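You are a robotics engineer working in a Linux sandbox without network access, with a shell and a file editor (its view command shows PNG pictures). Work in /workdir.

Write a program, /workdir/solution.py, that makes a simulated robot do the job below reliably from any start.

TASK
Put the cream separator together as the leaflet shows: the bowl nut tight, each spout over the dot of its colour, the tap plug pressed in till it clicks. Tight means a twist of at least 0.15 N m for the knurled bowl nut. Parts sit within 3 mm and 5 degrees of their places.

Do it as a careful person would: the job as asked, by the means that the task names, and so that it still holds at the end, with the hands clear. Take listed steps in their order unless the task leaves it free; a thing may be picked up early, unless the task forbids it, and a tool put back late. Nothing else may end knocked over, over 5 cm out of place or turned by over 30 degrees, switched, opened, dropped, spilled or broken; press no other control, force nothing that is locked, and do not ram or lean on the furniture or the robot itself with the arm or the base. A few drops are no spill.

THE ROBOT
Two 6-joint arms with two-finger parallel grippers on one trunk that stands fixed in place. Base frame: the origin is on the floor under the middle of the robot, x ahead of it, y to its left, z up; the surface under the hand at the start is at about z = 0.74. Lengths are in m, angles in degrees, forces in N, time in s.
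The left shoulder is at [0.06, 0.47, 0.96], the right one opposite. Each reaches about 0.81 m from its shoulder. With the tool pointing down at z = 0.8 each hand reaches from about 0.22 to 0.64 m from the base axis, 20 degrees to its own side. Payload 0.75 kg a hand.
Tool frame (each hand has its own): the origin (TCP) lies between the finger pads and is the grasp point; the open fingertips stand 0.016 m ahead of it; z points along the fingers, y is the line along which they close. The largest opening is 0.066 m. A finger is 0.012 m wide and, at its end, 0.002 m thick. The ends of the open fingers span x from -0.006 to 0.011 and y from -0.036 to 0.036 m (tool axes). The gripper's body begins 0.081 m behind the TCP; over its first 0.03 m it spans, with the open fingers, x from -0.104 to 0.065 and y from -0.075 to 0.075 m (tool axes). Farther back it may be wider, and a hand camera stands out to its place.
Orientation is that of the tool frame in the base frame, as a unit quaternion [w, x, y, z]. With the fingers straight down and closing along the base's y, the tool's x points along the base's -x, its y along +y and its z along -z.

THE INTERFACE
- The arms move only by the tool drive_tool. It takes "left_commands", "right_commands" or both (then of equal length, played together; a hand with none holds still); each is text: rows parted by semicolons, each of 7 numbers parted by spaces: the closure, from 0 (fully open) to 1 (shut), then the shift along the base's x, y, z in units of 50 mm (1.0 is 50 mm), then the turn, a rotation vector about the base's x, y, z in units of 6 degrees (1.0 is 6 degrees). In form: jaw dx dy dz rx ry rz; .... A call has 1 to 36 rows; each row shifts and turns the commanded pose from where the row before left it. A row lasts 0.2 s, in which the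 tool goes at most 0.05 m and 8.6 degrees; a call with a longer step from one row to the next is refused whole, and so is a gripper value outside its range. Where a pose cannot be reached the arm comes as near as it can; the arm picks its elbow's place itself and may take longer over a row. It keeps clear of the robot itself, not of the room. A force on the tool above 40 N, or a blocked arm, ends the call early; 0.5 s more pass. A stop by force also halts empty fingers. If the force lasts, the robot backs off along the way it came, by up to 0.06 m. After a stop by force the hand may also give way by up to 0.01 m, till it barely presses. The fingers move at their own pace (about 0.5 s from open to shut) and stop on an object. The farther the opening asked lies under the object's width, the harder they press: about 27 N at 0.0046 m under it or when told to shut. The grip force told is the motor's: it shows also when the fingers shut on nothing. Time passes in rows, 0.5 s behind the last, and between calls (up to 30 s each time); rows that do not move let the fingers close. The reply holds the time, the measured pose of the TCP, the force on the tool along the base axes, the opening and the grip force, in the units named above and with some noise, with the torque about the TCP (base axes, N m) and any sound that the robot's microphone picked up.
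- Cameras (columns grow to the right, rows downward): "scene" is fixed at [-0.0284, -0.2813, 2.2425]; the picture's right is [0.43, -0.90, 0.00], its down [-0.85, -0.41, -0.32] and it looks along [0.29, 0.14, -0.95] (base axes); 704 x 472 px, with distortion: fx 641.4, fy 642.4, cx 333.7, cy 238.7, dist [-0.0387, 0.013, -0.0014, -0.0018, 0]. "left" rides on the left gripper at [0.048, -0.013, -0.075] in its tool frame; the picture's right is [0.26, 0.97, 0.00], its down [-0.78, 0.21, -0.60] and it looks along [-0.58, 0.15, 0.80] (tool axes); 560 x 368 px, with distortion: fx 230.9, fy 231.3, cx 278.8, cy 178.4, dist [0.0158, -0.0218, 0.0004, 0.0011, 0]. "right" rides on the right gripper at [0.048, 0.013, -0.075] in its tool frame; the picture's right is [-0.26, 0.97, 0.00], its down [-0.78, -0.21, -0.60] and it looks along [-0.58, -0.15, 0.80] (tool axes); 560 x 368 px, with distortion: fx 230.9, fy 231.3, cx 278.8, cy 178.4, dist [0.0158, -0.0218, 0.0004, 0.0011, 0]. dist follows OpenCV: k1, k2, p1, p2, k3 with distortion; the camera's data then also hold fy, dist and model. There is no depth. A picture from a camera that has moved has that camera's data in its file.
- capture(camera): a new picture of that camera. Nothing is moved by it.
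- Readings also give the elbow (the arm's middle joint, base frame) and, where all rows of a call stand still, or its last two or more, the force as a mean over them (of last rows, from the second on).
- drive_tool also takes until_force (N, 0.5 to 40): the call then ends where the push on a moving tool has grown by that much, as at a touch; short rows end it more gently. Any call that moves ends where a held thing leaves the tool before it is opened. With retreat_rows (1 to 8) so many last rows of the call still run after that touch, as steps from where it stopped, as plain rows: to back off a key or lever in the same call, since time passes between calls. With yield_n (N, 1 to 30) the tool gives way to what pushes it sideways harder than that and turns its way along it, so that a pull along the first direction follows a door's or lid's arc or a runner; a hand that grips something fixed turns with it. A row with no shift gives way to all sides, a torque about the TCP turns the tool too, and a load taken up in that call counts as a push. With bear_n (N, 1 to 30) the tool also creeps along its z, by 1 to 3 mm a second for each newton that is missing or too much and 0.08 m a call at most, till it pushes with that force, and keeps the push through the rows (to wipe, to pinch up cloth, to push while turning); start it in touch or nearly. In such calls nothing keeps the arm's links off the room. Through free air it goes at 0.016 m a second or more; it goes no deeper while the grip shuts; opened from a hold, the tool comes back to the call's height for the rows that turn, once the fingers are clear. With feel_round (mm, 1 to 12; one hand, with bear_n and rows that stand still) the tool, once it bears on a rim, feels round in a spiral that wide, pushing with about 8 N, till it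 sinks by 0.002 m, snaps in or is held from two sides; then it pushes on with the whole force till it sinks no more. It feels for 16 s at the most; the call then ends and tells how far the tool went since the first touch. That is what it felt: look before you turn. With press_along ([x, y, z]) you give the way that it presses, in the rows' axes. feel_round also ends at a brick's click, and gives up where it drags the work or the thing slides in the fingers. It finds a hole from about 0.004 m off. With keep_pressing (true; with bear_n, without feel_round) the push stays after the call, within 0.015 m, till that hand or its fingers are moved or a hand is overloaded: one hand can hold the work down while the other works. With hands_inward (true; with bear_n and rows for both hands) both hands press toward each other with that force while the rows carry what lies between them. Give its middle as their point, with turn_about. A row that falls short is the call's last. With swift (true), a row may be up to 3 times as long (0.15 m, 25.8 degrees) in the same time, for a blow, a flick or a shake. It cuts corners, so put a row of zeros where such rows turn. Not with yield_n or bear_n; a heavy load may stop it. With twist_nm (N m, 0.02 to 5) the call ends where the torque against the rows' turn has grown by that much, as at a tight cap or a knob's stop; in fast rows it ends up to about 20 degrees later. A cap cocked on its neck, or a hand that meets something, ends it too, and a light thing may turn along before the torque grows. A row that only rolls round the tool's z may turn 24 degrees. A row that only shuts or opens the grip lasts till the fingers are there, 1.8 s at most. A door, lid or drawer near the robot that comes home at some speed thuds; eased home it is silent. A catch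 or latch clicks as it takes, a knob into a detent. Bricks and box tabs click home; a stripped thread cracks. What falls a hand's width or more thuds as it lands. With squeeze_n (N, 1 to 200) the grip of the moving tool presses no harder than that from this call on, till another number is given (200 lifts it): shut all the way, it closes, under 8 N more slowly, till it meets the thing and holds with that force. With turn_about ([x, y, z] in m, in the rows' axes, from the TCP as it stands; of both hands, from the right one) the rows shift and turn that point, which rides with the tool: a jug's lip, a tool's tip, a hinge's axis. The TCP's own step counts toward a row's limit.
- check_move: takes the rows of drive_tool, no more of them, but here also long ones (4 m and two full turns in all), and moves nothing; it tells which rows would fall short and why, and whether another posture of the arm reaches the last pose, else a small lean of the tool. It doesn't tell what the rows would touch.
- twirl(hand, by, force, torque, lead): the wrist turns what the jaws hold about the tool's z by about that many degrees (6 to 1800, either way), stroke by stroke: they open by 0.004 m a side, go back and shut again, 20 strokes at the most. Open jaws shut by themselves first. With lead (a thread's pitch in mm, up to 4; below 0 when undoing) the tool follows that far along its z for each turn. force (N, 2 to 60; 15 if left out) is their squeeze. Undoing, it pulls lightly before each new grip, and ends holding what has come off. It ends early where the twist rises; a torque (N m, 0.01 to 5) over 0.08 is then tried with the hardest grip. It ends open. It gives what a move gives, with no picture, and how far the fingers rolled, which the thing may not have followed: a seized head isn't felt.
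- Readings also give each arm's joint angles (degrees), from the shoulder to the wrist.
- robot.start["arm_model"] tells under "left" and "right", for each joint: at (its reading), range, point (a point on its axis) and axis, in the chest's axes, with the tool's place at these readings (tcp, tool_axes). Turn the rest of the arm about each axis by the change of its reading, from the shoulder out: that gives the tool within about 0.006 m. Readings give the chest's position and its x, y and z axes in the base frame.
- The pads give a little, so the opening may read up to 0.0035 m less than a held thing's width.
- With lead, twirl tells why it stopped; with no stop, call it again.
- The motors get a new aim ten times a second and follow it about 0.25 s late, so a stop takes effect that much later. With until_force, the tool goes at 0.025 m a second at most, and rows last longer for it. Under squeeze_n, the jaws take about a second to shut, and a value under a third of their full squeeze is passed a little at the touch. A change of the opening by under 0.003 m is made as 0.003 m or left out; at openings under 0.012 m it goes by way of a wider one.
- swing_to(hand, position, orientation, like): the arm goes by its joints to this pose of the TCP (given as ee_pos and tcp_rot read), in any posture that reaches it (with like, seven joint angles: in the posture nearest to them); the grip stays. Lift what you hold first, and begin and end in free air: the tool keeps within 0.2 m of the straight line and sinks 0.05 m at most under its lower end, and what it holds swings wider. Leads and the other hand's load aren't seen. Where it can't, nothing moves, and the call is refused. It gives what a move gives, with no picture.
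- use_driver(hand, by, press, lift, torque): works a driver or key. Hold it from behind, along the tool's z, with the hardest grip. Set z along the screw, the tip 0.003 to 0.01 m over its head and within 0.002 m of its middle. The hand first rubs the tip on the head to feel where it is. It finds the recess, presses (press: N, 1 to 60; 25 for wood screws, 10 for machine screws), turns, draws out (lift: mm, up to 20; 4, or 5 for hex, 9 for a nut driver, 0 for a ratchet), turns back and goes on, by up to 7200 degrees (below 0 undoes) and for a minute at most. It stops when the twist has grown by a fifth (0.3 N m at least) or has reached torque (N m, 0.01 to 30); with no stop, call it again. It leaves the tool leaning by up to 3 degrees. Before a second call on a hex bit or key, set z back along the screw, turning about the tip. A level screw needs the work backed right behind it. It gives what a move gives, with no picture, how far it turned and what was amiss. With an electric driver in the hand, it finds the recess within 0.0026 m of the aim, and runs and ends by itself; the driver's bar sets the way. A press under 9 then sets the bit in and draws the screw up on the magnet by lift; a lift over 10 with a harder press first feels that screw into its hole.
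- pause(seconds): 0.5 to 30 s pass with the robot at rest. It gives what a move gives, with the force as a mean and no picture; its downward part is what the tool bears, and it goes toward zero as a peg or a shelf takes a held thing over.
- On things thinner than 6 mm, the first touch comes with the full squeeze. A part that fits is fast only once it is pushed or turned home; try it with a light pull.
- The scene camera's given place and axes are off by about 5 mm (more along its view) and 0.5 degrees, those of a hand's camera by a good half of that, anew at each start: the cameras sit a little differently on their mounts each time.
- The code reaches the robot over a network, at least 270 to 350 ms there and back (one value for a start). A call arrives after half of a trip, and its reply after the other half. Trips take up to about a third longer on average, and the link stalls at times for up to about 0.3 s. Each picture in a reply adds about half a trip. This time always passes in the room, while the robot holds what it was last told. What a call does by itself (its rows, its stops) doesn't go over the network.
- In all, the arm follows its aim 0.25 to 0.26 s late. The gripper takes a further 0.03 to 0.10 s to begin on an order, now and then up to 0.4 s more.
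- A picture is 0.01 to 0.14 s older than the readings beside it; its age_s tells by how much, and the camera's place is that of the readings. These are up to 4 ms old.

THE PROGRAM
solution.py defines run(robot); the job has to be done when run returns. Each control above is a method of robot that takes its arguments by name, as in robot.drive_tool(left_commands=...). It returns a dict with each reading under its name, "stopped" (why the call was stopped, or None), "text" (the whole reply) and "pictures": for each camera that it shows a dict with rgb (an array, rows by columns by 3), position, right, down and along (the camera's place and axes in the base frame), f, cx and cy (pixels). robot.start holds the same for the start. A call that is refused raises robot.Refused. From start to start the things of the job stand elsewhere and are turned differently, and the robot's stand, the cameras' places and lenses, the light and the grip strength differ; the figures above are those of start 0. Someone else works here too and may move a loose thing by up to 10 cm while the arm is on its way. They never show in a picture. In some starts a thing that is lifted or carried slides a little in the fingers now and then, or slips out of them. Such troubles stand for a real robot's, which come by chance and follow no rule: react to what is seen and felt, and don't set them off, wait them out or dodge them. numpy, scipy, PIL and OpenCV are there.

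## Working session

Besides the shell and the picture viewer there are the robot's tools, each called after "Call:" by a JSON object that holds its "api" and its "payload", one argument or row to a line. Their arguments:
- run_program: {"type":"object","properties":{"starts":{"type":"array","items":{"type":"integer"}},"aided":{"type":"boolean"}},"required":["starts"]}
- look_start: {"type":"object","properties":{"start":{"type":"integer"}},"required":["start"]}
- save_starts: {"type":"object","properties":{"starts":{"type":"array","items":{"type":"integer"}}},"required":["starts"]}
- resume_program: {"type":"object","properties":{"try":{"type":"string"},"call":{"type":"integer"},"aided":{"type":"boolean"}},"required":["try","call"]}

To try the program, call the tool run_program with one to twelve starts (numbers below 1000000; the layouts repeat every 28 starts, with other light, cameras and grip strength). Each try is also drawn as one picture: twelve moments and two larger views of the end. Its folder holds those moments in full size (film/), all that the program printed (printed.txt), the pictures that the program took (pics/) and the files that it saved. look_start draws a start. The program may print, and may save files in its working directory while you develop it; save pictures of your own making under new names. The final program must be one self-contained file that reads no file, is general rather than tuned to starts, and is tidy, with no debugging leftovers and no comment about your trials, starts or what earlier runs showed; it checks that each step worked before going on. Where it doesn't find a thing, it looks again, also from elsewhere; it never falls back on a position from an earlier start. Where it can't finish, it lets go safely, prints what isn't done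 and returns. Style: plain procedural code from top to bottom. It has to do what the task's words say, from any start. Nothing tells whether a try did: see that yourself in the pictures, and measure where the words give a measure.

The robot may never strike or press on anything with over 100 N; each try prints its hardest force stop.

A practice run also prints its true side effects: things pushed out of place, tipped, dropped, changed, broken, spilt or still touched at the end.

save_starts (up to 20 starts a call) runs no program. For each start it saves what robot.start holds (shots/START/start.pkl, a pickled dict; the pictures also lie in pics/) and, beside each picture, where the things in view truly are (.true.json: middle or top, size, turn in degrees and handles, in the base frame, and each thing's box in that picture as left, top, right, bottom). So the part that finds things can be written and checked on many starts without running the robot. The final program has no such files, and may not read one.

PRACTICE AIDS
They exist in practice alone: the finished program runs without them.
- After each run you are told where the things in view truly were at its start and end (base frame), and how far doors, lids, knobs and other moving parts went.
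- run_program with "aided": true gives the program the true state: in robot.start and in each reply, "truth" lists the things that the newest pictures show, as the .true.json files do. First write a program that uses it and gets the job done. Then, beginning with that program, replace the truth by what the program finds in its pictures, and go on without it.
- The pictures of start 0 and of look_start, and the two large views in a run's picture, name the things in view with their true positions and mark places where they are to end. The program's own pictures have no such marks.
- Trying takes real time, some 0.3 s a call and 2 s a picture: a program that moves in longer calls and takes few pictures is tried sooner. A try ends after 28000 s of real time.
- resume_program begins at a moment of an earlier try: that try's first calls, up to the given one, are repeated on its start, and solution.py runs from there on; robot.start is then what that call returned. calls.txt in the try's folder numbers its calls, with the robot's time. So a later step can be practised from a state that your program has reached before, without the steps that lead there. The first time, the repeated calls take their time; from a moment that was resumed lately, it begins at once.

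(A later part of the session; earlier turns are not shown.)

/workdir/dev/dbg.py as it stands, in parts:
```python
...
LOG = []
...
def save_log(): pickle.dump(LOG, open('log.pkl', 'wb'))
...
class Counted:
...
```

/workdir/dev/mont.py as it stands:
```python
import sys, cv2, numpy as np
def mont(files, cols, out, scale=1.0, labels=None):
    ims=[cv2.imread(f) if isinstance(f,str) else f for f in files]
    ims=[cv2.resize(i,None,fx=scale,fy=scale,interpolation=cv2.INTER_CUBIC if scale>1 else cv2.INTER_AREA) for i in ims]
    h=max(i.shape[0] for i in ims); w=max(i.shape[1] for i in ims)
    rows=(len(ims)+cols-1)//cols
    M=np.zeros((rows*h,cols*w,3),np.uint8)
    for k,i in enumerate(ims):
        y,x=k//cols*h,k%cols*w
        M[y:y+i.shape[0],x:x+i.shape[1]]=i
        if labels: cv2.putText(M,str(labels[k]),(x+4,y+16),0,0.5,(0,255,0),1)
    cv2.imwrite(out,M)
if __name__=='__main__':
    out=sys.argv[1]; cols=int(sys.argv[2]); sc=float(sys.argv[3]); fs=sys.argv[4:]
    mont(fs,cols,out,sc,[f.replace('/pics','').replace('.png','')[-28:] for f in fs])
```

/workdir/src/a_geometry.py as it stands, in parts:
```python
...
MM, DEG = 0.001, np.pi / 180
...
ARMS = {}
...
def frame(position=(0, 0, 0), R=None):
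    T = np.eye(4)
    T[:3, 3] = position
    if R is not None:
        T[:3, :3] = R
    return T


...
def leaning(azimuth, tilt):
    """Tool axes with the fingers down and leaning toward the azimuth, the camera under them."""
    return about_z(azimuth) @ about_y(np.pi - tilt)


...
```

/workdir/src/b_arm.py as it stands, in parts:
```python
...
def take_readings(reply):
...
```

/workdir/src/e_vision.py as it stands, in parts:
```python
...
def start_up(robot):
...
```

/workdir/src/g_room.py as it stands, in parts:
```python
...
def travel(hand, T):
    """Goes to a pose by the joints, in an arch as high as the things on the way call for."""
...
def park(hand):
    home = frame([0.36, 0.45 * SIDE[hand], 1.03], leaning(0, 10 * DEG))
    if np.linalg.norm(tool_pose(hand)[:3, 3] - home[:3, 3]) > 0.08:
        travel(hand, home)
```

```bash
cd /workdir && cat src/h_plan.py src/i_survey.py src/j_skills.py src/k_nut.py dev/x4.py dev/x3.py dev/dbg.py dev/build.sh
```

```text
# ---------------------------------------------------------------- choosing grips

# Where a part is held (radius, height), how far along the pads, the opening to come with and the width held, in mm.
GRIPS = {'base': (0, 52, 4, 46, 15.6), 'ring': (32.4, 3, 11.5, 17, 5.3), 'disc': (0, 1.5, 10, 66, 59), 'top disc': (0, 1.5, 10, 66, 59),
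         'hood': (0, 62, 10, 58, 32.4), 'nut': (0, 8, 11, 52, 28.4), 'blue spout': (48.7, 53, 8, 26, 6.8),
         'yellow spout': (48.7, 33, 6, 26, 6.7), 'chamber': (49.2, 37, 6, 26, 5.8), 'float': (0, 21, 10, 34, 13.8),
         'tank': (78.1, 69, 4, 24, 3.8), 'plug': (0, 74, 9, 44, 22.6), 'bowl': (0, 43, 12, 66, 57)}
PAD_X = 3.3 * MM
TURNS = [frame(R=about_z(angle)) for angle in np.arange(0, 360, 15) * DEG]


def grip_pose(kind, tilt, side):
    """The tool's pose in a part's frame."""
    radius, height, along = np.array(GRIPS[kind][:3]) * MM
    R = leaning(0, tilt)
    return frame([0, side * radius, height] - R @ [PAD_X, 0, along], R)


def release_width(kind):
    return min(GRIPS[kind][4] * MM + (7.5 if kind == 'ring' else 12) * MM, OPENING)


def backed(T, distance):
    return shifted(T, -distance * T[:3, 2])


def posture_cost(q):
    if not within_limits(q):
        return np.inf
    q = q / DEG
    return (max(45 - q[2], 0) / 20) ** 2 + (max(35 - q[4], 0) / 20) ** 2 + (q[3] / 130) ** 4 + (q[5] / 150) ** 4 + (q[4] / 125) ** 8


def visit_costs(hand, skip, poses, rise, width):
    """How awkward it is to come to each pose along the fingers and to go up from it."""
    costs, stops = np.zeros(len(poses)), []
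    for index, T in enumerate(poses):
        stops.append([T, backed(T, 0.02), backed(T, 0.05), shifted(T, rise / 2 * UP), shifted(T, rise * UP)])
        for stop in stops[-1][::2]:
            costs[index] = max(costs[index], posture_cost(readings_for(hand, stop)))
            if costs[index] == np.inf:
                break
    able = np.flatnonzero(costs < np.inf)
    if len(able):
        room = gaps(np.array(stops)[able].reshape(-1, 4, 4), hand_balls(width), skip).reshape(len(able), -1).min(1)
        costs[able] += np.where(room > -2 * MM, 2 * np.exp(-np.maximum(room, -0.01) / (4 * MM)), np.inf)
    return costs


def plan_move(name, goal, rise, hands=tuple(SIDE), start=None):
    """The best hand and grip to take a part from where it is to a goal, which it comes down on from so high."""
    kind = THINGS[name]['kind']
    start = pose_of(name) if start is None else start
    width = GRIPS[kind][3] * MM
    best = {'cost': np.inf}
    for hand in hands:
        for side in (1, -1) if GRIPS[kind][0] else (1,):
            for tilt in np.arange(-65, 66, 5):
                grip = grip_pose(kind, tilt * DEG, side)
                places = visit_costs(hand, [name], [goal @ way @ grip for way in TURNS], rise, release_width(kind))
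                if places.min() >= best['cost']:
                    continue
                picks = visit_costs(hand, [name], [start @ way @ grip for way in TURNS], 0.05, width)
                pick, place = [(picks + places).argmin()] * 2 if kind.endswith('spout') else (picks.argmin(), places.argmin())
                cost = picks[pick] + places[place] + (0 if kind == 'plug' else ((tilt - 25) / 35) ** 2)
                if cost < best['cost']:
                    best = {'cost': cost, 'hand': hand, 'pick': TURNS[pick] @ grip, 'place': TURNS[place] @ grip, 'tilt': tilt}
    record('plan', name, best)  #dbg
    return best if best['cost'] < np.inf else None
# ---------------------------------------------------------------- the survey

SURVEY = ((0.27, 0.13, -5), (0.39, 0.13, 0), (0.47, 0.15, 10), (0.5, 0.42, 0), (0.38, 0.42, 0), (0.27, 0.42, -5))
SEARCH_ORDER = ['stand', 'blue spout', 'yellow spout', 'ring', 'top disc'] + DISCS + ['tank', 'chamber', 'hood', 'base', 'float', 'nut', 'holder', 'plug']


def survey():
    """Photographs the whole table with both hands and finds every part."""
    views = []
    for hand in SIDE:
        calibrate_mount(make_view(hand, STATE['robot'].start['pictures'][hand]))
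    park('left')
    for hand in ('right', 'left'):
        for x, y, tilt in SURVEY:
            travel(hand, frame([x, y * SIDE[hand], 1.0], leaning(0, tilt * DEG)))
            views.append(photograph(hand))
    learn_table_colour(views)
    for name in SEARCH_ORDER:
        found = find(views, name)
        note('find', name, found, pose_of(name)[:3, 3] / MM)  #dbg
    note_rack()
# ---------------------------------------------------------------- taking and setting down

def best_look(hand, T, names):
    """The pose near T from which the camera sees the most of these things."""
    ahead = np.cross(T[:3, 1], UP)
    ahead *= np.sign(ahead @ T[:3, 2] + 1e-9) / np.linalg.norm(ahead)
    shifts = [a * ahead + b * np.cross(UP, ahead) + c * UP for a in (-0.08, -0.04, 0, 0.04) for b in (-0.05, 0, 0.05) for c in (0, 0.03)]
    poses = [shifted(T, shift) for shift in shifts]
    room = gaps(poses, moving_balls(hand))
    view = dict(ARMS[hand]['lens'], width=ARMS[hand]['width'])
    view['clear'] = clear_of_fingers(view)
    best = -np.inf, T
    for pose, shift, gap in zip(poses, shifts, room):
        view['q'] = readings_for(hand, pose)
        if within_limits(view['q']) and (gap > 6 * MM or not shift.any()):
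            count = 1
            for name in names:
                seen = invert(camera_pose(view)) @ pose_of(name)
                count += uncovered(view, name, carry(seen, visible_edges(view, THINGS[name]['kind'], seen, 8.0, 1)[0])).sum()
            best = max(best, (np.log(count) - np.linalg.norm(shift) / 0.15, pose), key=lambda pair: pair[0])
    return best[1]


def loosen(name, spread):
    """Allows for a thing having shifted by so much since it was last seen."""
    slot = THINGS[name]['slot']
    STATE['P'][slot, slot] += np.square(spread)


def adopt(name, parent, spread):
    believe(name, invert(pose_of(parent)) @ pose_of(name), spread, parent)


def take(name, plan):
    """Looks at a part from near by, grips it and lifts it; tells whether it is in the hand."""
    hand, thing = plan['hand'], THINGS[name]
    radius, height, along, opening, held = np.array(GRIPS[thing['kind']]) * MM
    pad = np.array([PAD_X, 0, along])
    ARMS[hand]['jaw'] = 1 - opening / OPENING
    travel(hand, backed(pose_of(name) @ plan['pick'], 0.055))
    view = photograph(hand)
    track_neighbours(view, skip=[name])
    loosen(name, loose_spread(thing['kind'], 2))
    before = pose_of(name)
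    fit = track(view, name)
    note('take look', name, fit and fit['quality'], difference(pose_of(name), before)[:3] / MM)  #dbg
    if not fit:
        return False
    T = pose_of(name) @ plan['pick']
    glide(hand, backed(T, 0.022))
    settle(hand, backed(T, 0.022), point=pad)
    glide(hand, T, 0.006)
    amiss = settle(hand, T, 1.2 * MM, 1.2 * MM, pad)
    set_jaw(hand, 0)
    note('closed', amiss / MM, 'after', (carry(T, pad) - carry(tool_pose(hand), pad)) / MM, 'width', ARMS[hand]['width'] / MM, ARMS[hand]['squeeze'])  #dbg
    if abs(ARMS[hand]['width'] + 1.5 * MM - held) > 4 * MM:
        return False
    adopt(name, hand, np.r_[np.full(3, 1.5 * MM), np.full(3, 2 * DEG)])
    thing['T'][1, 3] -= carry(thing['T'], carry(plan['pick'], pad))[1]
    glide(hand, shifted(tool_pose(hand), 0.05 * UP), 0.008)
    note('lifted width', ARMS[hand]['width'] / MM, STATE['reply']['stopped'])  #dbg
    return abs(ARMS[hand]['width'] + 1.5 * MM - held) < 4 * MM


def tool_over(name, goal, plan, height):
    """The tool's pose that holds a part upright, so high over its goal."""
    in_hand = THINGS[name]['T']
    M = plan['place'][:3, :3] @ in_hand[:3, :3]
    yaw = 0 if name in DOTS else np.arctan2(M[1, 0] - M[0, 1], M[0, 0] + M[1, 1])
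    return goal @ frame(height * UP, about_z(yaw)) @ invert(in_hand)


def tower():
    return ['stand'] + [name for name, thing in THINGS.items() if thing['parent'] == 'stand' and not thing['lost']]


def sight(hand, name):
    """Measures the held part and the machine in one picture."""
    view = photograph(hand)
    before = THINGS[name]['T'], invert(tool_pose(hand)) @ pose_of('stand')  #dbg
    fit = track(view, name, 0.4)
    fits = [track(view, other) for other in tower()]
    note('sight', name, fit and fit['quality'], 'moved', difference(THINGS[name]['T'], before[0]) / np.repeat([MM, DEG], 3), 'tower', [f and round(float(f['quality']), 2) for f in fits], difference(invert(tool_pose(hand)) @ pose_of('stand'), before[1])[:3] / MM)  #dbg
    return fit is not None and any(fits)


def put(name, seat, plan, rise, entry, release):
    hand = plan['hand']
    over = lambda height: tool_over(name, pose_of('stand') @ seat, plan, height)
    off = lambda: difference(pose_of(name), pose_of('stand') @ seat)[:3] / MM
    travel(hand, best_look(hand, over(rise), tower()))
    sight(hand, name)
    travel(hand, over(rise))
    point = THINGS[name]['T'][:3, 3]
    settle(hand, over(rise), point=point)
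    sight(hand, name)
    glide(hand, over(entry + 4 * MM), 0.008)
    settle(hand, over(entry + 4 * MM), 0.5 * MM, point=point)
    note('at entry', off())  #dbg
    for height in np.linspace(entry + 4 * MM, release, int((entry + 4 * MM - release) / 0.012) + 2)[1:]:
        glide(hand, over(height), 0.004, free=False)
        note('down to', height / MM, off(), STATE['reply'][hand + '_contact_force'])  #dbg
    photograph(hand)
    relax(hand)
    adopt(name, 'stand', spread_of(1.5, 3, 2, 2 if name in DOTS else 0))
    set_jaw(hand, release_width(THINGS[name]['kind']))
    THINGS[name]['T'][2, 3] = seat[2, 3]
    glide(hand, backed(tool_pose(hand), 0.05), 0.008)
    travel(hand, best_look(hand, tool_pose(hand), [name]))
    view = photograph(hand)
    fits = [track(view, other) for other in tower()]
    note('placed', name, [f and round(float(f['quality']), 2) for f in fits], (THINGS[name]['T'][:3, 3] - seat[:3, 3]) / MM, 'tilt', np.arccos(THINGS[name]['T'][2, 2]) / DEG)  #dbg
# ---------------------------------------------------------------- the nut

PITCH = 1.5 * MM


def plan_strokes():
    """Grips for one hand to hold the bowl still and for the other to turn the nut far at a go."""
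    best = {'merit': -np.inf}
    bowl, nut = pose_of('hood'), pose_of('hood') @ frame(69 * MM * UP)
    for hand in SIDE:
        holds = [way @ grip_pose('bowl', tilt * DEG, 1) for tilt in (-85, -75, -65, -55, 55, 65, 75) for way in TURNS]
        hold_costs = visit_costs(other_hand(hand), ['hood', 'nut'], [bowl @ hold for hold in holds], 0.01, OPENING)
        able = [index for index in hold_costs.argsort()[:30] if hold_costs[index] < np.inf]
        for tilt in np.arange(-50, 51, 10) if able else ():
            grips = [way @ grip_pose('nut', tilt * DEG, 1) for way in TURNS[::-1]]
            poses = [nut @ grip for grip in grips]
            room = apart(poses, hand_balls(release_width('nut')), [bowl @ holds[index] for index in able], hand_balls(OPENING))
            costs = np.where(room > 0, 2 * np.exp(-np.maximum(room, 0) / (5 * MM)), np.inf) + hold_costs[able]
            costs += visit_costs(hand, ['hood', 'nut'], poses, 0.01, release_width('nut'))[:, None]
            worst = costs
            for steps in range(1, 11):
                worst = np.maximum(worst, np.roll(costs, -steps, 0))
                first, hold = np.unravel_index(worst.argmin(), worst.shape)
                merit = np.log(steps) - 0.3 * worst.min() - abs(tilt - 5) / 80
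                if merit > best['merit']:
                    joints = np.array([readings_for(hand, poses[(first + step) % len(poses)]) for step in range(steps + 1)])
                    if np.abs(np.diff(joints, axis=0)).max() < 40 * DEG:
                        best = {'merit': merit, 'hand': hand, 'grip': grips[first], 'stroke': steps * 15 * DEG, 'hold': holds[able[hold]], 'tilt': tilt}
    return best if 'hand' in best else None


def orbit(hand, axis, grip, start, end, sink=0.0, **options):
    """Leads a grip round an upright axis from one angle to another."""
    parts = eased(int(abs(end - start) / (8 * DEG)) + 2)
    poses = [axis @ frame(-part * sink * UP, about_z(start + part * (end - start))) @ grip for part in parts]
    return follow(hand, [readings_for(hand, T) for T in poses], **options)


def run(robot):
    robot = Counted(robot)
    try:
        load_checkpoint(robot, '010', 'hood')
        for name, z in [('base', 88), ('ring', 92.8), ('top disc', 122), ('hood', 97.8)] + [(d, 98 + 4 * i) for i, d in enumerate(DISCS)]:
            believe(name, frame([0, 0, z * MM]), spread_of(0.4, 0.3, 0.3), 'stand')
        for n in DISCS + ['top disc', 'ring']: THINGS[n]['lost'] = True
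        name = 'nut'
        seat = frame([0, 0, 173 * MM])
        plan = plan_move(name, pose_of('stand') @ seat, 14 * MM)
        note('plan', name, plan and (plan['hand'], int(plan['tilt']), float(round(plan['cost'], 1))))
        park(other_hand(plan['hand']))
        if not take(name, plan): return
        put(name, seat, plan, 14 * MM, 2 * MM, -2 * MM)
        note(truth_of('nut', 'base'))
        checkpoint(name)
        believe('nut', frame([0, 0, THINGS['nut']['T'][2, 3]]), spread_of(0.5, 1, 1), 'stand')
        s = plan_strokes(); hand = s['hand']; helper = other_hand(hand)
        note('strokes', hand, s['tilt'], s['stroke'] / DEG, s['merit'])
        pad = np.array([PAD_X, 0, 0.011])
        ARMS[helper]['jaw'] = 0
        travel(helper, backed(pose_of('hood') @ s['hold'], 0.06))
        view = photograph(helper); fits = [track(view, n) for n in ('stand', 'hood', 'nut')]
        note('helper', [f and round(float(f['quality']), 2) for f in fits])
        T = pose_of('hood') @ s['hold']
        glide(helper, T, 0.008); settle(helper, T, 1 * MM, point=pad)
        set_jaw(helper, 0.054)
        note('hold', ARMS[helper]['width'] / MM, ARMS[helper]['squeeze'], difference(tool_pose(helper), T)[:3] / MM)
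        glide(helper, shifted(T, -4 * MM * UP), free=False)
        note('hold', ARMS[helper]['width'] / MM, ARMS[helper]['squeeze'], difference(tool_pose(helper), T)[:3] / MM)
        photograph(helper)
        ARMS[hand]['jaw'] = 1 - 0.045 / OPENING
        travel(hand, backed(pose_of('nut') @ s['grip'], 0.04))
        view = photograph(hand); fits = [track(view, n) for n in ('stand', 'hood', 'nut')]
        z = THINGS['nut']['T'][2, 3] + 1.5 * MM
        glide(hand, pose_of('stand') @ frame(z * UP) @ s['grip'], 0.008)
        extra = 0
        for k in range(26):
            axis = pose_of('stand') @ frame(z * UP)
            settle(hand, axis @ s['grip'], 1 * MM, point=pad)
            set_jaw(hand, 0)
            sink = PITCH * s['stroke'] / (2 * np.pi)
            parts = 1 if k < 13 else 3 if not extra else 9
            for a in range(parts):
                r = orbit(hand, shifted(axis, -a * sink / parts * UP), s['grip'], -a * s['stroke'] / parts, -(a + 1) * s['stroke'] / parts, sink / parts, free=False, rest=2, **({} if extra else {'twist_nm': 0.3}))
                lag = difference(tool_pose(hand), axis @ frame(R=about_z(-(a + 1) * s['stroke'] / parts)) @ s['grip']) / np.repeat([MM, DEG], 3)
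                note('turn', k, a, 'lag', lag, 'torque', r[hand + '_wrist_torque'][2], r[helper + '_wrist_torque'][2], 'w', ARMS[hand]['width'] / MM, 'hold', ARMS[helper]['width'] / MM, ARMS[helper]['squeeze'], r['stopped'], [w for w in r['text'].split('\n') if 'sound' in w or 'heard' in w])
                if r['stopped']: break
            done = (-(a + 1) * s['stroke'] / parts) + lag[5] * DEG
            relax(hand)
            set_jaw(hand, release_width('nut'))
            z = max(z - sink, 165.5 * MM)
            orbit(hand, axis, s['grip'], done, 0, sink)
            if k % 3 == 0 or k > 12:
                view = photograph(helper); loosen('nut', spread_of(0, 1.5, 0)); fits = [track(view, n) for n in ('hood', 'nut')]
                note(truth_of('nut', 'base', 'hood'), THINGS['nut']['T'][:3, 3] / MM, z / MM, [f and round(float(f['quality']), 2) for f in fits])
            if extra == 2: break
            extra += bool(extra or r['stopped'])
        photograph(hand)
        glide(hand, backed(tool_pose(hand), 0.05)); park(hand)
        relax(helper); set_jaw(helper, OPENING); glide(helper, backed(tool_pose(helper), 0.06)); photograph(helper)
        note(truth_of('nut', 'base', 'hood'))
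        believe('nut', frame([0, 0, 164 * MM]), spread_of(0.5, 1, 1), 'stand')
        checkpoint('tight')
        for name, z, rise, entry, release in [('blue spout', 87.7, 100, 45, -4), ('yellow spout', 137.2, 50, 12, -4), ('chamber', 171, 22, 10, -4), ('float', 184, 46, 10, 0), ('tank', 212, 22, 8, -4)]:
            seat = frame([0, 0, z * MM], about_z(np.arctan2(DOTS[name][1], DOTS[name][0]) if name in DOTS else 0))
            plan = plan_move(name, pose_of('stand') @ seat, rise * MM)
            note('plan', name, plan and (plan['hand'], int(plan['tilt']), float(round(plan['cost'], 1))))
            if plan is None: continue
            park(other_hand(plan['hand']))
            if not take(name, plan): break
            put(name, seat, plan, rise * MM, entry * MM, release * MM)
            note(truth_of('spout', 'chamber', 'float', 'tank'))
            checkpoint(name)
    finally:
        save_log()


STEPS = [('ring', 92.9, 94, 10, 6)] + [(d, 97 + 3 * i, 90 - 3 * i, 54 - 3 * i, 12) for i, d in enumerate(DISCS)] + [('top disc', 115, 72, 26, 10), ('hood', 95, 92, 30, -3)]
def run(robot):
    robot = Counted(robot)
    try:
        load_checkpoint(robot, '009', 'base')
        for name, z, rise, entry, release in STEPS:
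            seat = frame([0, 0, z * MM])
            plan = plan_move(name, pose_of('stand') @ shifted(seat, max(release, 0) * MM * UP), (rise - max(release, 0)) * MM)
            note('plan', name, plan and (plan['hand'], int(plan['tilt']), float(round(plan['cost'], 1))))
            park('left' if plan['hand'] == 'right' else 'right')
            if not take(name, plan): break
            checkpoint('held ' + name)
            put(name, seat, plan, rise * MM, entry * MM, release * MM)
            checkpoint(name)
    finally:
        save_log()
import pickle, time, copy
np.set_printoptions(precision=4, suppress=True, linewidth=200)
LOG = []
CALLS = [0]
def record(*entry): LOG.append(entry)
def snapshot(): return copy.deepcopy((ARMS, THINGS, {k: (v.astype(np.float32) if k == 'P' else v) for k, v in STATE.items() if k not in ('robot', 'reply', 'views')}))
def record_picture(hand, picture, truth=None): LOG.append(('picture', hand, picture, snapshot(), truth, CALLS[0]))
def save_log(): pickle.dump(LOG, open('log.pkl', 'wb'))
def note(*words):
    text = ' '.join(('%.2f' % w if isinstance(w, float) else str(np.round(w, 1)) if isinstance(w, np.ndarray) else str(w)) for w in words)
    LOG.append(('note', CALLS[0], text))
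def checkpoint(label): LOG.append(('checkpoint', label, CALLS[0], copy.deepcopy((ARMS, THINGS, {k: v for k, v in STATE.items() if k not in ('robot', 'reply', 'views')}))))
class Counted:
    def __init__(self, robot): self.robot = robot
    def __getattr__(self, name):
        f = getattr(self.robot, name)
        if name in ('start', 'Refused'): return f
        def call(**k):
            CALLS[0] += 1
            return f(**k)
        return call
def load_checkpoint(robot, run, label):
    import glob
    e = [e for e in pickle.load(open(glob.glob('/workdir/runs/%s*' % run)[0] + '/log.pkl', 'rb')) if e[0] == 'checkpoint' and e[1] == label][-1]
    a, t, s = e[3]; ARMS.update(a); THINGS.update(t); STATE.update(s); STATE['robot'] = robot; CALLS[0] = e[2]
def truth_of(*names):
    e = [e for e in LOG if e[0] == 'picture'][-1][4] or []
    return [(t['name'][:10], t['centre'][:2], t['foot_top_z'], t['yaw'], t['tilt']) for t in (e['things'] if isinstance(e, dict) else e) if any(n in t['name'] for n in names)]
#!/bin/bash
# dev build: modules + debugging helpers + the given main
cd /workdir; (cat src/a_geometry.py dev/dbg.py; for f in src/[b-y]_*.py; do cat $f; done; cat ${1:-src/z_run.py}) > solution.py; python -m py_compile solution.py
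```

View /workdir/start0/pics/000_scene.png

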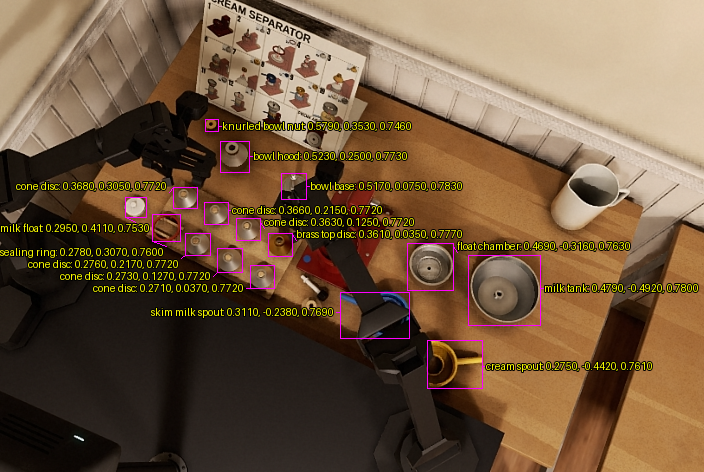

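```bash
cd /workdir && cat dev/show.py dev/notes.py dev/lib.py dev/t8.py; ls runs; ls runs/012*; tail -30 runs/012*/printed.txt
```

```text
# usage: show.py RUN first last [cols scale]   pictures by index, with the belief before each one drawn in
exec(open('/workdir/dev/lib.py').read())
L=load_log(sys.argv[1]+'*'); idx=[i for i,e in enumerate(L) if e[0]=='picture']
sel=eval('list(range(len(idx)))[%s]'%sys.argv[2]) if ':' in sys.argv[2] else [int(a) for a in sys.argv[2].split(',')]
cols=int(sys.argv[3]) if len(sys.argv)>3 else 3; scale=float(sys.argv[4]) if len(sys.argv)>4 else 1
ims=[]
for k in sel:
    e=L[idx[k]]; fits=[]
    for f in L[idx[k]+1:(idx+[len(L)])[k+1 if k>=0 else len(idx)+k+1]]:
        if f[0]=='fit' and f[2] and k>=0 and len(fits)<14: fits.append(f[2])
    ims.append(draw({'rgb':e[2]['rgb']},[] if 'raw' in sys.argv else fits,scale,0.6,f'{k} c{e[5]} {e[1][0]}'))
mont(ims,cols,'/workdir/tmp/m.png')
print(len(idx),'pictures')
import pickle, sys, glob
for d in sorted(glob.glob('/workdir/runs/%s*' % sys.argv[1])):
    print('==', d)
    for e in pickle.load(open(d + '/log.pkl', 'rb')):
        if e[0] == 'note' and (len(sys.argv) < 3 or any(k in e[2] for k in sys.argv[2:])): print(e[1], e[2])
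        if e[0] == 'checkpoint' and len(sys.argv) < 3: print(e[2], 'CHECKPOINT', e[1])
import sys, glob, json, types
sys.path.insert(0, '/workdir/dev')
from mont import mont
for _f in sorted(glob.glob('/workdir/src/*.py')):
    exec(compile(open(_f).read(), _f, 'exec'))
    if 'a_geo' in _f: exec(open('/workdir/dev/dbg.py').read())
def restore(snap):
    a, t, s = copy.deepcopy(snap); ARMS.clear(); ARMS.update(a); THINGS.clear(); THINGS.update(t); STATE.update(s); STATE['P'] = STATE['P'].astype(float)
def draw(view, fits, scale=2, gamma=0.7, text=None):
    im = cv2.resize((255 * (view['rgb'][..., ::-1] / 255.) ** gamma).astype(np.uint8), None, fx=scale, fy=scale, interpolation=cv2.INTER_CUBIC)
    for f in fits:
        if f:
            for u, g in zip(*f['drawn']): cv2.circle(im, tuple(int(x) for x in np.rint((u + .5) * scale - .5)), 1, (0, 255, 0) if g > 0.4 else (255, 0, 255), -1)
    im = cv2.rotate(im, cv2.ROTATE_180)
    if text: cv2.putText(im, text, (6, 24), 0, 0.7, (0, 255, 255), 2)
    return im
KIND = {'bowl base': 'base', 'sealing ring': 'ring', 'cone disc': 'disc', 'brass top disc': 'top disc', 'bowl hood': 'hood', 'skim milk spout': 'blue spout', 'cream spout': 'yellow spout', 'float chamber': 'chamber', 'milk float': 'float', 'milk tank': 'tank', 'knurled bowl nut': 'nut', 'tap plug': 'plug', 'tap stand': 'holder'}
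def load_log(run): return pickle.load(open(glob.glob(f'/workdir/runs/{run}')[0] + '/log.pkl', 'rb'))
def survey_views(L, n=12):
    P = [e for e in L if e[0] == 'picture'][:n]; restore(P[0][3]); V = []
    for e in P:
        for h in SIDE: ARMS[h]['q'] = e[3][0][h]['q']; ARMS[h]['width'] = e[3][0][h]['width']
        V.append(make_view(e[1], e[2]))
    return V
def overlay(view, names=None, scale=2, text=None, gamma=0.7):
    fits = []
    for name in names or THINGS:
        if THINGS[name]['lost']: continue
        T = predict(view, name)[0]
        if T[2, 3] < -0.1 or np.linalg.norm(T[:3, 3]) > 0.6: continue
        p, t = visible_edges(view, THINGS[name]['kind'], T); p = p[uncovered(view, name, carry(T, p))]
        fits.append({'drawn': (project(view, carry(T, p)), np.ones(len(p)))})
    return draw(view, fits, scale, gamma, text)
# planner over all layouts, from the true places
exec(open('/workdir/dev/lib.py').read())
SP=[(40,-10),(40,-10),(45,-5),(40,-10),(40,-10),(45,-15),(40,-5),(36,-5),(45,-15),(40,-5),(40,-10),(40,-10),(40,-10),(40,-5),(40,0),(35,-10),(45,-5),(45,-15),(40,10),(40,-5),(45,0),(40,-5),(40,-10),(50,-10),(35,-15),(35,-10),(45,-5),(40,-15)]
def truth_things(s):
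    T={}; discs=[]
    for f in glob.glob(f'/workdir/shots/{s}/pics/*.true.json'):
        for t in json.load(open(f))['things']:
            k=KIND[t['name']]
            if k=='disc':
                if all(np.hypot(*(np.array(t['centre'])-d['centre'])[:2])>0.01 for d in discs): discs.append(t)
            else: T.setdefault(k,t)
    for i,d in enumerate(discs): T['disc %d'%(i+1)]=d
    return T
def setup(s):
    d=pickle.load(open(f'/workdir/shots/{s}/start.pkl','rb')); start_up(types.SimpleNamespace(start=d))
    believe('stand',frame([SP[s][0]/100+.004,SP[s][1]/100,TABLE]),spread_of(1,1,1))
    T=truth_things(s)
    for n,t in T.items():
        k='disc' if n in DISCS else n; p=np.array([*t['centre'][:2],t['foot_top_z'][0]]); R=about_z(t['yaw']*DEG)
        if 'spout' in n: p-=R@[0.032,0,0]
        believe(n,lying_plug(p,t['yaw']*DEG) if n=='plug' else frame(p,R),spread_of(1,1,1),kind=k)
    for n in DISCS+['ring','top disc']:
        if n not in THINGS: believe(n,frame(),spread_of(1,1,1),kind='disc'); THINGS[n]['lost']=True
    note_rack()
if __name__=='__main__':
    Z={'base':(88.2,36),'ring':(99,92),**{d:(106+3*i,82-3*i) for i,d in enumerate(DISCS)},'top disc':(125,62),'hood':(95,92),'nut':(165,22),'blue spout':(87.7,100),'yellow spout':(137,50),'chamber':(171,22),'float':(182,48),'tank':(214,20),'plug':(226,40)}
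    for s in map(int,sys.argv[1:]):
        setup(s); out=f'{s:2d} {SP[s]}'; t0=time.time()
        for n,(z,rise) in Z.items():
            if n not in THINGS or THINGS[n]['lost']: continue
            yaw=np.arctan2(DOTS[n][1],DOTS[n][0]) if n in DOTS else 0
            G=frame([0,0,z*MM],about_z(yaw))
            p=plan_move(n,pose_of('stand')@G,rise*MM)
            out+=f" {n[:2]}:"+('NONE' if p is None else f"{p['hand'][0]}{p['tilt']}/{p['cost']:.1f}")
            believe(n,G,spread_of(1,1,1),parent='stand')
        print(out,f'{time.time()-t0:.0f}s',flush=True)
002_start1
004_start0
005_start0
006_start1
006_start2
006_start3
007_start1
008_start18
008_start2
008_start7
009_start2
010_start2
011_start2
012_start2
calls.txt
film
film.png
log.pkl
pics
printed.txt
solution.py
```

```bash
cd /workdir && python dev/notes.py 010 | head -150 | cut -c1-220
```

```text
== /workdir/runs/010_start2
54 plan ring ('left', -40, 6.6)
56 take look ring 0.77 [1.3 0.8 0.5]
60 closed [ 0.1 -0.8  0.3] after [0.5 0.  0.4] width 4.60 31.00
61 lifted width 4.60 None
61 CHECKPOINT held ring
63 sight ring 0.76 moved [-0.9  0.  -1.2  1.  -0.6  1. ] tower [0.59, 0.67] [ 1.4 -0.9 -1.1]
65 sight ring 0.70 moved [ 0.1  0.  -0.  -0.1 -0.1  0.1] tower [0.54, 0.84] [ 0.6 -0.4 -0.6]
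70 at entry [-0.5  0.1 14.2]
71 down to 6.00 [-1.   1.1  4.5] [1.8, -1.8, 4.1]
77 placed ring [0.57, 0.71, 0.68] [-1.4  0.5  2.8] tilt 2.15
77 CHECKPOINT ring
77 plan disc 1 ('right', 20, 1.7)
80 take look disc 1 0.81 [-0.7 -0.6  0. ]
85 closed [ 0.2  0.9 -0.4] after [-0.4 -0.8 -0.2] width 58.10 31.20
86 lifted width 58.10 None
86 CHECKPOINT held disc 1
88 sight disc 1 0.73 moved [-0.9 -0.  -0.5 -0.3 -0.9  0.2] tower [None, 0.76, 0.77] [-1.3 -1.2 -0.2]
94 sight disc 1 0.75 moved [ 0. -0.  0. -0. -0.  0.] tower [None, 0.76, 0.81] [-0.3  0.1 -0.3]
99 at entry [ 0.3  0.5 57.7]
100 down to 46.50 [-0.7 -0.6 45.2] [1.5, 0.3, 3.5]
101 down to 35.00 [-0.2 -0.7 34.3] [0.7, -0.5, 4.3]
102 down to 23.50 [ 0.  -0.2 22.8] [1.3, 4.6, 4.3]
103 down to 12.00 [ 0.5 -1.  11.2] [0.8, 1.9, 4.2]
109 placed disc 1 [0.69, None, 0.77, 0.54] [ 2.1 -0.6 -0.7] tilt 0.16
109 CHECKPOINT disc 1
109 plan disc 2 ('left', 25, 1.7)
112 take look disc 2 0.78 [-0.4  0.6  0.1]
118 closed [ 0.4 -0.8 -0.5] after [ 0.3 -1.1  0. ] width 58.10 31.20
119 lifted width 58.10 None
119 CHECKPOINT held disc 2
121 sight disc 2 0.63 moved [-0.4  0.3 -0.8 -0.4 -0.1  0.2] tower [0.5, 0.61, 0.81, 0.51] [-0.4 -0.  -1.1]
124 sight disc 2 0.64 moved [ 0.  -0.  -0.   0.   0.1  0. ] tower [None, None, 0.78, None] [-0.3 -0.7 -0. ]
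129 at entry [ 0.8  1.  52. ]
130 down to 44.25 [-0.3 -1.4 48.3] [0.5, -2.5, 4.4]
131 down to 33.50 [ 1.  -0.7 35.9] [2.2, -4.0, 4.9]
132 down to 22.75 [-0.1 -1.  25.4] [2.7, -3.0, 4.6]
133 down to 12.00 [-0.  -1.  15.8] [-1.6, 1.9, 3.7]
139 placed disc 2 [0.67, 0.53, None, 0.81, 0.54] [ 1.4 -1.   1.4] tilt 0.71
139 CHECKPOINT disc 2
139 plan disc 3 ('left', 25, 1.5)
141 take look disc 3 0.78 [-0.4 -0.2  0.4]
145 closed [-0.2  1.1 -0.5] after [-1.1  1.6 -0.4] width 57.80 31.40
146 lifted width 57.80 None
146 CHECKPOINT held disc 3
148 sight disc 3 0.62 moved [-0.6  0.2 -1.6  2.7  0.1 -1.7] tower [0.55, 0.7, None, 0.79, 0.55] [-0.1  0.5 -0.6]
154 sight disc 3 0.64 moved [ 0.1 -0.  -0.   0.   0.1 -0.1] tower [None, None, None, 0.76, None] [-0.1  0.4  0. ]
159 at entry [ 0.  -1.3 54.1]
160 down to 42.00 [ 0.2  1.9 39.2] [-2.0, 1.3, 3.5]
161 down to 32.00 [-1.4  1.2 28.6] [-0.9, 2.1, 3.5]
162 down to 22.00 [-1.7  1.9 18.3] [-4.5, 4.5, 2.0]
163 down to 12.00 [-1.7  1.8  7.4] [-11.2, 15.8, 1.2]
169 placed disc 3 [0.55, 0.53, None, None, 0.8, 0.59] [ 0.6 -0.8  3.2] tilt 0.77
169 CHECKPOINT disc 3
169 plan disc 4 ('left', 25, 1.7)
171 take look disc 4 0.78 [ 0.2 -1.4  0. ]
178 closed [-0.8 -0.1 -0. ] after [-1.9 -0.2  0.1] width 58.10 30.50
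179 lifted width 58.10 None
179 CHECKPOINT held disc 4
181 sight disc 4 0.64 moved [-0.6  0.2 -1.   0.2  0.1 -0. ] tower [0.6, 0.59, None, None, 0.79, None] [ 0.1  0.6 -0.3]
183 sight disc 4 0.63 moved [ 0. -0.  0.  0.  0. -0.] tower [None, None, None, None, 0.79, None] [ 1.   0.3 -0. ]
187 at entry [-0.2  0.1 48.5]
188 down to 39.75 [-0.2 -0.9 41.3] [2.5, -1.8, 3.7]
189 down to 30.50 [-0.2 -0.4 32.1] [-0.7, 0.3, 3.8]
190 down to 21.25 [ 0.5 -0.8 22. ] [2.3, -2.9, 4.6]
191 down to 12.00 [-0.1 -0.7 12.4] [1.6, -2.8, 4.9]
197 placed disc 4 [0.61, 0.52, 0.58, None, None, 0.77, 0.52] [ 0.8 -1.   3.7] tilt 0.64
197 CHECKPOINT disc 4
197 plan disc 5 ('right', 35, 1.5)
200 take look disc 5 0.70 [ 0.   0.8 -0.1]
208 closed [0.4 0.  0. ] after [0.1 0.2 0.5] width 58.00 31.00
209 lifted width 58.00 None
209 CHECKPOINT held disc 5
211 sight disc 5 0.67 moved [-0.2 -0.3 -0.5 -0.3  0.4  0.3] tower [0.63, 0.53, None, 0.55, 0.55, None, 0.55] [ 1.6 -1.4 -0.6]
215 sight disc 5 0.70 moved [-0.  -0.   0.   0.  -0.  -0.1] tower [None, None, None, None, None, 0.86, None] [-1.1  1.5  0.3]
220 at entry [-0.6 -0.4 45.6]
221 down to 34.67 [-0.5 -0.7 33.4] [1.1, 0.4, 4.6]
222 down to 23.33 [ 0.2 -0.  24.9] [3.8, 2.3, 4.1]
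223 down to 12.00 [ 0.3  0.3 12.3] [3.6, 2.3, 5.6]
229 placed disc 5 [0.68, None, None, 0.46, 0.63, None, 0.85, 0.55] [1.  1.7 4.4] tilt 0.46
229 CHECKPOINT disc 5
229 plan disc 6 ('left', 25, 1.7)
232 take look disc 6 0.75 [ 0.3  0.9 -0.1]
235 closed [ 0.3 -0.2 -0.8] after [-0.9  0.3 -0.9] width 58.10 31.80
236 lifted width 58.10 None
236 CHECKPOINT held disc 6
238 sight disc 6 0.67 moved [-0.6  0.2 -0.7 -0.1 -0.5  0. ] tower [0.59, 0.61, None, 0.61, 0.5, None, 0.5, None] [-0.3  1.  -0.3]
240 sight disc 6 0.68 moved [ 0. -0. -0.  0. -0. -0.] tower [None, None, None, None, None, None, 0.75, None] [-1.3 -0.6  0.6]
245 at entry [ 0.3  0.7 41.4]
246 down to 32.67 [-0.9  0.1 32.2] [2.3, -1.3, 3.7]
247 down to 22.33 [-0.8  0.6 22.4] [0.1, 0.2, 3.1]
248 down to 12.00 [-0.7  0.9 11. ] [-0.3, 1.0, 3.4]
254 placed disc 6 [0.64, 0.62, 0.56, 0.5, None, None, None, 0.74, 0.59] [ 0.9 -1.3  5.3] tilt 0.26
254 CHECKPOINT disc 6
254 plan top disc ('right', 25, 1.8)
257 take look top disc 0.73 [-1.   1.8  0.3]
262 closed [ 0.4 -1.1  0.1] after [ 0.1 -0.8  0.1] width 58.20 31.40
263 lifted width 58.20 None
263 CHECKPOINT held top disc
265 sight top disc 0.66 moved [ 0.4 -0.1 -1.7 -0.2 -1.4 -0. ] tower [0.49, None, None, 0.67, 0.46, 0.79, None, 0.84, None] [ 0.8 -0.7 -1. ]
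269 sight top disc 0.67 moved [-0.   0.  -0.  -0.1 -0.  -0.1] tower [None, None, None, None, None, None, None, 0.8, None] [-0.4 -0.   1.2]
274 at entry [ 0.1  1.6 32.4]
275 down to 20.00 [ 0.6 -0.1 25.3] [0.7, 1.5, 4.5]
276 down to 10.00 [ 1.3  0.3 14.6] [4.7, 2.2, 5.0]
282 placed top disc [0.67, 0.47, 0.74, None, 0.49, None, 0.76, None, 0.56, None] [0.1 1.3 5.4] tilt 0.67
282 CHECKPOINT top disc
282 plan hood ('left', 30, 0.4)
285 take look hood 0.86 [ 0.3 -0.6 -0. ]
289 closed [ 0.4 -0.7  0.6] after [-0.9 -1.   0. ] width 31.40 31.60
290 lifted width 31.40 None
290 CHECKPOINT held hood
292 sight hood 0.86 moved [-0.9  0.9 -0.4 -0.7 -0.3  0.5] tower [None, None, 0.73, None, None, None, None, None, None, None] [-3.4  0.4 -0.1]
298 sight hood 0.86 moved [ 0.  0.  0. -0.  0.  0.] tower [None, None, None, None, None, None, None, None, None, None] [-0. -0.  0.]
303 at entry [ 0.5  1.1 31.9]
304 down to 24.75 [ 0.6  0.7 27.4] [1.9, -1.6, 4.3]
305 down to 15.50 [ 0.1  0.6 16.4] [1.4, -1.9, 3.5]
306 down to 6.25 [-0.4  0.7  8.4] [2.1, -1.1, 4.4]
307 down to -3.00 [ 0.8 -1.1  2.7] [2.0, -4.0, 7.4]
313 placed hood [None, None, None, None, None, None, None, None, None, 0.79, None] [ 1.1 -0.7  2.9] tilt 0.04
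313 CHECKPOINT hood
```

```bash
cd /workdir && cat dev/e1.py dev/e2.py dev/e3.py | head -120; cat dev/sysid3.py; head -30 runs/010*/calls.txt | cut -c1-250
```

```text
def run(robot):
    init(robot)
    print(os.getcwd(), os.listdir('.'))
    r = move('left', [0.40, 0.25, 1.05], DOWN, hold=2); print(r['text']); print(r.keys(), r['pictures'].keys())
    show('left')
    r = snap('left'); print(r['text']); print(r.keys())
    # camera looking at the leaflet
    for (x, y, z) in [(0.50,0.25,0.95),(0.57, 0.36, 0.96), (0.58, 0.25, 0.96), (0.59, 0.13, 0.96), (0.55, 0.13, 0.88), (0.54, 0.25, 0.88), (0.53, 0.36, 0.88)]:
        move('left', [x, y, z], ry(-20) @ DOWN, hold=2); show('left')
        snap('left')
    move('left', [0.40, 0.25, 1.05], DOWN, hold=2)
    for (x, y, z) in [(0.30,-0.07,0.93),(0.24,-0.07,0.86)]:
        move('right', [x, y, z], DOWN, hold=2); show('right')
        snap('right')
    save()
def feasible(q):
    return q is not None and -100 < q[1] < 66 and 25 < q[2] < 160 and abs(q[3]) < 170 and q[4] < 120 and q[4] > 8 and abs(q[5]) < 172
def view(h, name, c, tilt, d, daz=0, roll=0, zmin=0.83):
    c = np.array(c); s = shoulder(h)
    az = np.degrees(np.arctan2(c[1] - s[1], c[0] - s[0])) + daz
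    R = tool(az, tilt, roll); p = c - d * R[:, 2]
    q = ik(h, p, R)
    if not feasible(q) or p[2] < zmin:
        print('skip', name, tilt, d, q, p); return
    cur = G['cmd'][h][0]
    if np.linalg.norm(cur - p) > 0.12:
        up = max(cur[2], p[2], 0.93)
        rows = rows_to(h, [cur[0], cur[1], up]) + rows_to(h, [p[0], p[1], up], R)
        for i in range(0, len(rows), 36): G['robot'].drive_tool(**{h + '_commands': txt(rows[i:i + 36])})
    move(h, p, R, hold=2); show(h, name)
    r = snap(h, (name, tilt, d, daz, roll, {k: v for k, v in G['last'].items() if k not in ('pictures', 'truth', 'text')}))
def run(robot):
    init(robot)
    T = {t['name']: t['centre'] for t in robot.start['truth']['things']} if isinstance(robot.start['truth'], dict) else {t['name']: t['centre'] for t in robot.start['truth']}
    move('right', [0.35, -0.35, 1.05], tool(20, 0))
    move('left', [0.35, 0.25, 1.05], tool(-30, 0))
    for name, c in [('disc', [0.363, 0.125, 0.772]), ('brass', T['brass top disc']), ('base', T['bowl base']), ('hood', T['bowl hood']), ('nut', T['knurled bowl nut']), ('ring', T['sealing ring']), ('float', T['milk float'])]:
        for tilt, d in [(0, 0.16), (-15, 0.09), (10, 0.09), (40, 0.11)]:
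            view('left', name, c, tilt, d)
    view('left', 'stand', [0.42, -0.1, 0.83], 50, 0.12)
    view('left', 'stand', [0.42, -0.1, 0.83], 30, 0.15)
    move('left', [0.35, 0.25, 1.0], tool(-30, 0))
    for name, c in [('stand', [0.42, -0.1, 0.83]), ('tap', [0.30, -0.08, 0.75]), ('skim', [0.311, -0.27, 0.78]), ('cream', [0.26, -0.415, 0.77]), ('chamber', T['float chamber']), ('tank', [0.479, -0.492, 0.80])]:
        for tilt, d in [(0, 0.18), (-20, 0.12), (10, 0.10), (40, 0.14)]:
            view('right', name, c, tilt, d)
    # the grippers seen by each other
    move('right', [0.35, -0.15, 1.0], tool(45, 0))
    move('right', [0.35, -0.08, 0.98], tool(90, 53))
    for az in (0, -45, -90):
        move('left', [0.35, 0.18, 0.92], tool(az, 0), hold=2); snap('right', ('grip', az, G['last']))
    move('left', [0.35, 0.18, 0.92], tool(-90, 0), jaw=1, hold=4); snap('right', ('grip', az, G['last'])); snap('left', ('closed',))
    snap('scene')
    save()
def goq(h, q, hold=3, tag=''):
    q0 = ik(h, *G['cmd'][h][:2]); n = int(max(1, np.ceil(np.abs(q - q0).max() / 3.0))); rows = []
    for k in range(1, n + 1): rows += rows_to(h, *fk(h, q0 + (q - q0) * k / n), step=0.049, ang=8.5)
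    rows += [[G['cmd'][h][2], 0, 0, 0, 0, 0, 0]] * hold
    for i in range(0, len(rows), 36): r = G['robot'].drive_tool(**{h + '_commands': txt(rows[i:i + 36])})
    G['last'] = r; G['log'].append((tag, h, q, {k: v for k, v in r.items() if k not in ('text', 'pictures')}))
def run(robot):
    init(robot); rng = np.random.default_rng(int(robot.start['left_ee_pos'][0] * 1e4))
    move('right', [0.35, -0.4, 1.05], tool(20, 0)); move('left', [0.35, 0.4, 1.05], tool(-20, 0))
    for h in ('left', 'right'):
        s = SIDE[h]
        home = ik(h, [0.4, 0.4 * s, 1.1], tool(-15 * s, 40))
        goq(h, home, tag='big')
        for j in (0, 0.25, 0.5, 0.75, 1.0):
            move(h, G['cmd'][h][0], jaw=j, hold=6); snap(h, ('finger', j, G['last'][h + '_gripper_width'], pose(h)))
        move(h, G['cmd'][h][0], jaw=0, hold=1)
        q = ik(h, [0.45, -0.08 * s, 0.97], tool(-55 * s, 45, 10))
        goq(h, q, tag='big')
        for d in [1.5] + [-0.3] * 10 + [0.3] * 10:
            q = q + d; goq(h, q, tag='small')
        q = q - 3; goq(h, q, hold=0, tag='settle')
        for k in range(4): goq(h, q, hold=0, tag='settle')
        for k in range(14):
            while True:
                p = rng.uniform([0.28, 0.0, 0.93], [0.5, 0.45, 1.1]) * [1, s, 1]; d = p - shoulder(h)
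                q = ik(h, p, tool(np.degrees(np.arctan2(d[1], d[0])) + rng.uniform(-40, 40), rng.uniform(0, 50), rng.uniform(-20, 20)))
                if q is not None and q[4] > 20 and 35 < q[2] < 150 and q[4] < 110: break
            sg = rng.choice([-1, 1], 6)
            goq(h, q, hold=0, tag='pre'); goq(h, q + 3 * sg, tag='dir'); goq(h, q, tag='dir')
        goq(h, home, tag='big')
    save()
exec(open('dev/base.py').read()); exec(open('dev/kin.py').read())
def jac(h,q):
    p,R=fk(h,q); J=[]
    for j in range(6):
        p2,R2=fk(h,q+np.eye(6)[j]*1e-3); J.append(np.r_[p2-p,Rot.from_matrix(R2@R.T).as_rotvec()]/np.radians(1e-3))
    return np.array(J).T
for s in (1,2,3):
  L=pickle.load(open(f'runs/006_start{s}/log.pkl','rb'))
  for h in ('left','right'):
    E=[e for e in L if e[0] in('dir',) and e[1]==h]; rows=[]
    for e in E:
        q=ik(h,*pose(h,e[3])); tau=jac(h,q).T@np.r_[e[3][h+'_mean force'],e[3][h+'_wrist_torque']]; rows.append(np.r_[q,q-e[2],tau])
    r=np.array(rows); a,b=r[::2],r[1::2]; sg=np.sign(a[:,:6]-b[:,:6]); de=(a[:,6:12]-b[:,6:12])*sg/2; dt=(a[:,12:]-b[:,12:])*sg/2
    print(s,h,'f deg',-de.mean(0).round(2),'sd',de.std(0).round(2),'tau',dt.mean(0).round(2),'K Nm/rad',(dt.mean(0)/np.radians(de.mean(0))).round(0))
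    if h=='left' and s<3:
        arm=np.array([(fk(h,q)[0]-shoulder(h)) for q in a[:,:6]]); reach=np.hypot(arm[:,0],arm[:,1]); k=np.argsort(reach)
        print(np.c_[reach,a[:,1],a[:,1]+a[:,2],-de[:,1:3],dt[:,1:3],((a+b)/2)[:,[7,8,10,13,14,16]]][k].round(2))
1 3.0 s drive_tool
2 6.8 s drive_tool
3 7.2 s capture
4 10.0 s drive_tool
5 10.3 s capture
6 12.5 s drive_tool
7 12.8 s capture
8 16.7 s drive_tool
9 17.0 s capture
10 19.8 s drive_tool
11 20.1 s capture
12 22.5 s drive_tool
13 22.9 s capture
14 27.1 s drive_tool
15 27.4 s capture
16 30.0 s drive_tool
17 30.4 s capture
18 32.6 s drive_tool
19 32.9 s capture
20 36.7 s drive_tool
21 37.0 s capture
22 39.9 s drive_tool
23 40.2 s capture
24 42.6 s drive_tool
25 42.9 s capture
26 66.7 s drive_tool
27 71.7 s drive_tool
28 72.0 s capture
29 74.4 s drive_tool
30 75.8 s drive_tool
```

```bash
cd /workdir && cat > dev/x5.py <<'EOF'
def run(robot):
    robot = Counted(robot)
    start_up(robot)
    park('left')
    h = 'right'
    travel(h, frame([0.42, -0.1, 1.0], leaning(45 * DEG, 25 * DEG)))
    def go(tag, rows):
        r = take_readings(robot.drive_tool(right_commands='; '.join(' '.join('%.5f' % v for v in row) for row in rows)))
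        LOG.append(('x', tag, np.array(r['right_ee_pos']), ARMS[h]['q'].copy(), r['time'], time.time()))
    Z = [0] * 7
    def step(dx=0, dy=0, dz=0): return [0, dx / 50, dy / 50, dz / 50, 0, 0, 0]
    for k in range(8): go('zero', [Z] * 2)
    for k in range(8): go('updown3', [step(dz=10)] * 3 + [Z] + [step(dz=-10)] * 3 + [Z] * 2)
    for k in range(8): go('updown15', [step(dz=2)] * 15 + [Z] + [step(dz=-2)] * 15 + [Z] * 2)
    for k in range(8):
        go('up', [step(dz=10)] * 3 + [Z] * 2); go('down', [step(dz=-10)] * 3 + [Z] * 2)
    for k in range(12): go('creep', [step(dz=-2)] + [Z] * 2)
    for k in range(12): go('creepx', [step(dx=2)] + [Z] * 2)
    for k in range(12): go('creep-x', [step(dx=-2)] + [Z] * 2)
    for k in range(8): go('zero', [Z] * 2)
    save_log()
EOF
dev/build.sh dev/x5.py
```

```text
(no output)
```

Call:
{"api": "run_program", "payload": {
  "starts": [2],
  "aided": true
}}

```text
start 2: the program ran to its end; ended at 189 s after 86 calls; force stops 0; side effects: none; picture: runs/013_start2/film.png
truly, at the start (base frame, m): bowl base middle [0.6, 0.119, 0.783], turned -73.0 degrees; sealing ring middle [0.286, 0.348, 0.76], turned -83.0 degrees; cone disc middle [0.298, 0.259, 0.772], turned -83.0 degrees; cone disc middle [0.309, 0.17, 0.772], turned -83.0 degrees; cone disc middle [0.32, 0.08, 0.772], turned -83.0 degrees; cone disc middle [0.376, 0.359, 0.772], turned -83.0 degrees; cone disc middle [0.387, 0.27, 0.772], turned -83.0 degrees; cone disc middle [0.398, 0.181, 0.772], turned -83.0 degrees; brass top disc middle [0.41, 0.092, 0.777], turned -83.0 degrees; bowl hood middle [0.553, 0.427, 0.773], turned -7.0 degrees; skim milk spout middle [0.353, -0.213, 0.769], turned -18.0 degrees; cream spout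 middle [0.289, -0.394, 0.761], turned -91.0 degrees; float chamber middle [0.692, -0.189, 0.763], turned 146.0 degrees; milk float middle [0.407, 0.471, 0.753], turned -121.0 degrees; milk tank middle [0.557, -0.503, 0.78], turned 143.0 degrees; knurled bowl nut middle [0.582, 0.221, 0.746], turned 167.0 degrees
truly, at the end (base frame, m): bowl base middle [0.6, 0.119, 0.783], turned -73.0 degrees; sealing ring middle [0.286, 0.348, 0.76], turned -83.0 degrees; cone disc middle [0.298, 0.259, 0.772], turned -83.0 degrees; cone disc middle [0.309, 0.17, 0.772], turned -83.0 degrees; cone disc middle [0.32, 0.08, 0.772], turned -83.0 degrees; cone disc middle [0.376, 0.359, 0.772], turned -83.0 degrees; cone disc middle [0.387, 0.27, 0.772], turned -83.0 degrees; cone disc middle [0.398, 0.181, 0.772], turned -83.0 degrees; brass top disc middle [0.41, 0.092, 0.777], turned -83.0 degrees; bowl hood middle [0.553, 0.427, 0.773], turned -7.0 degrees; skim milk spout middle [0.353, -0.213, 0.769], turned -18.0 degrees; cream spout middle [0.289, -0.394, 0.761], turned -91.0 degrees; float chamber middle [0.692, -0.189, 0.763], turned 146.0 degrees; milk float middle [0.407, 0.471, 0.753], turned -121.0 degrees; milk tank middle [0.557, -0.503, 0.78], turned 143.0 degrees; knurled bowl nut middle [0.582, 0.221, 0.746], turned 167.0 degrees
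```

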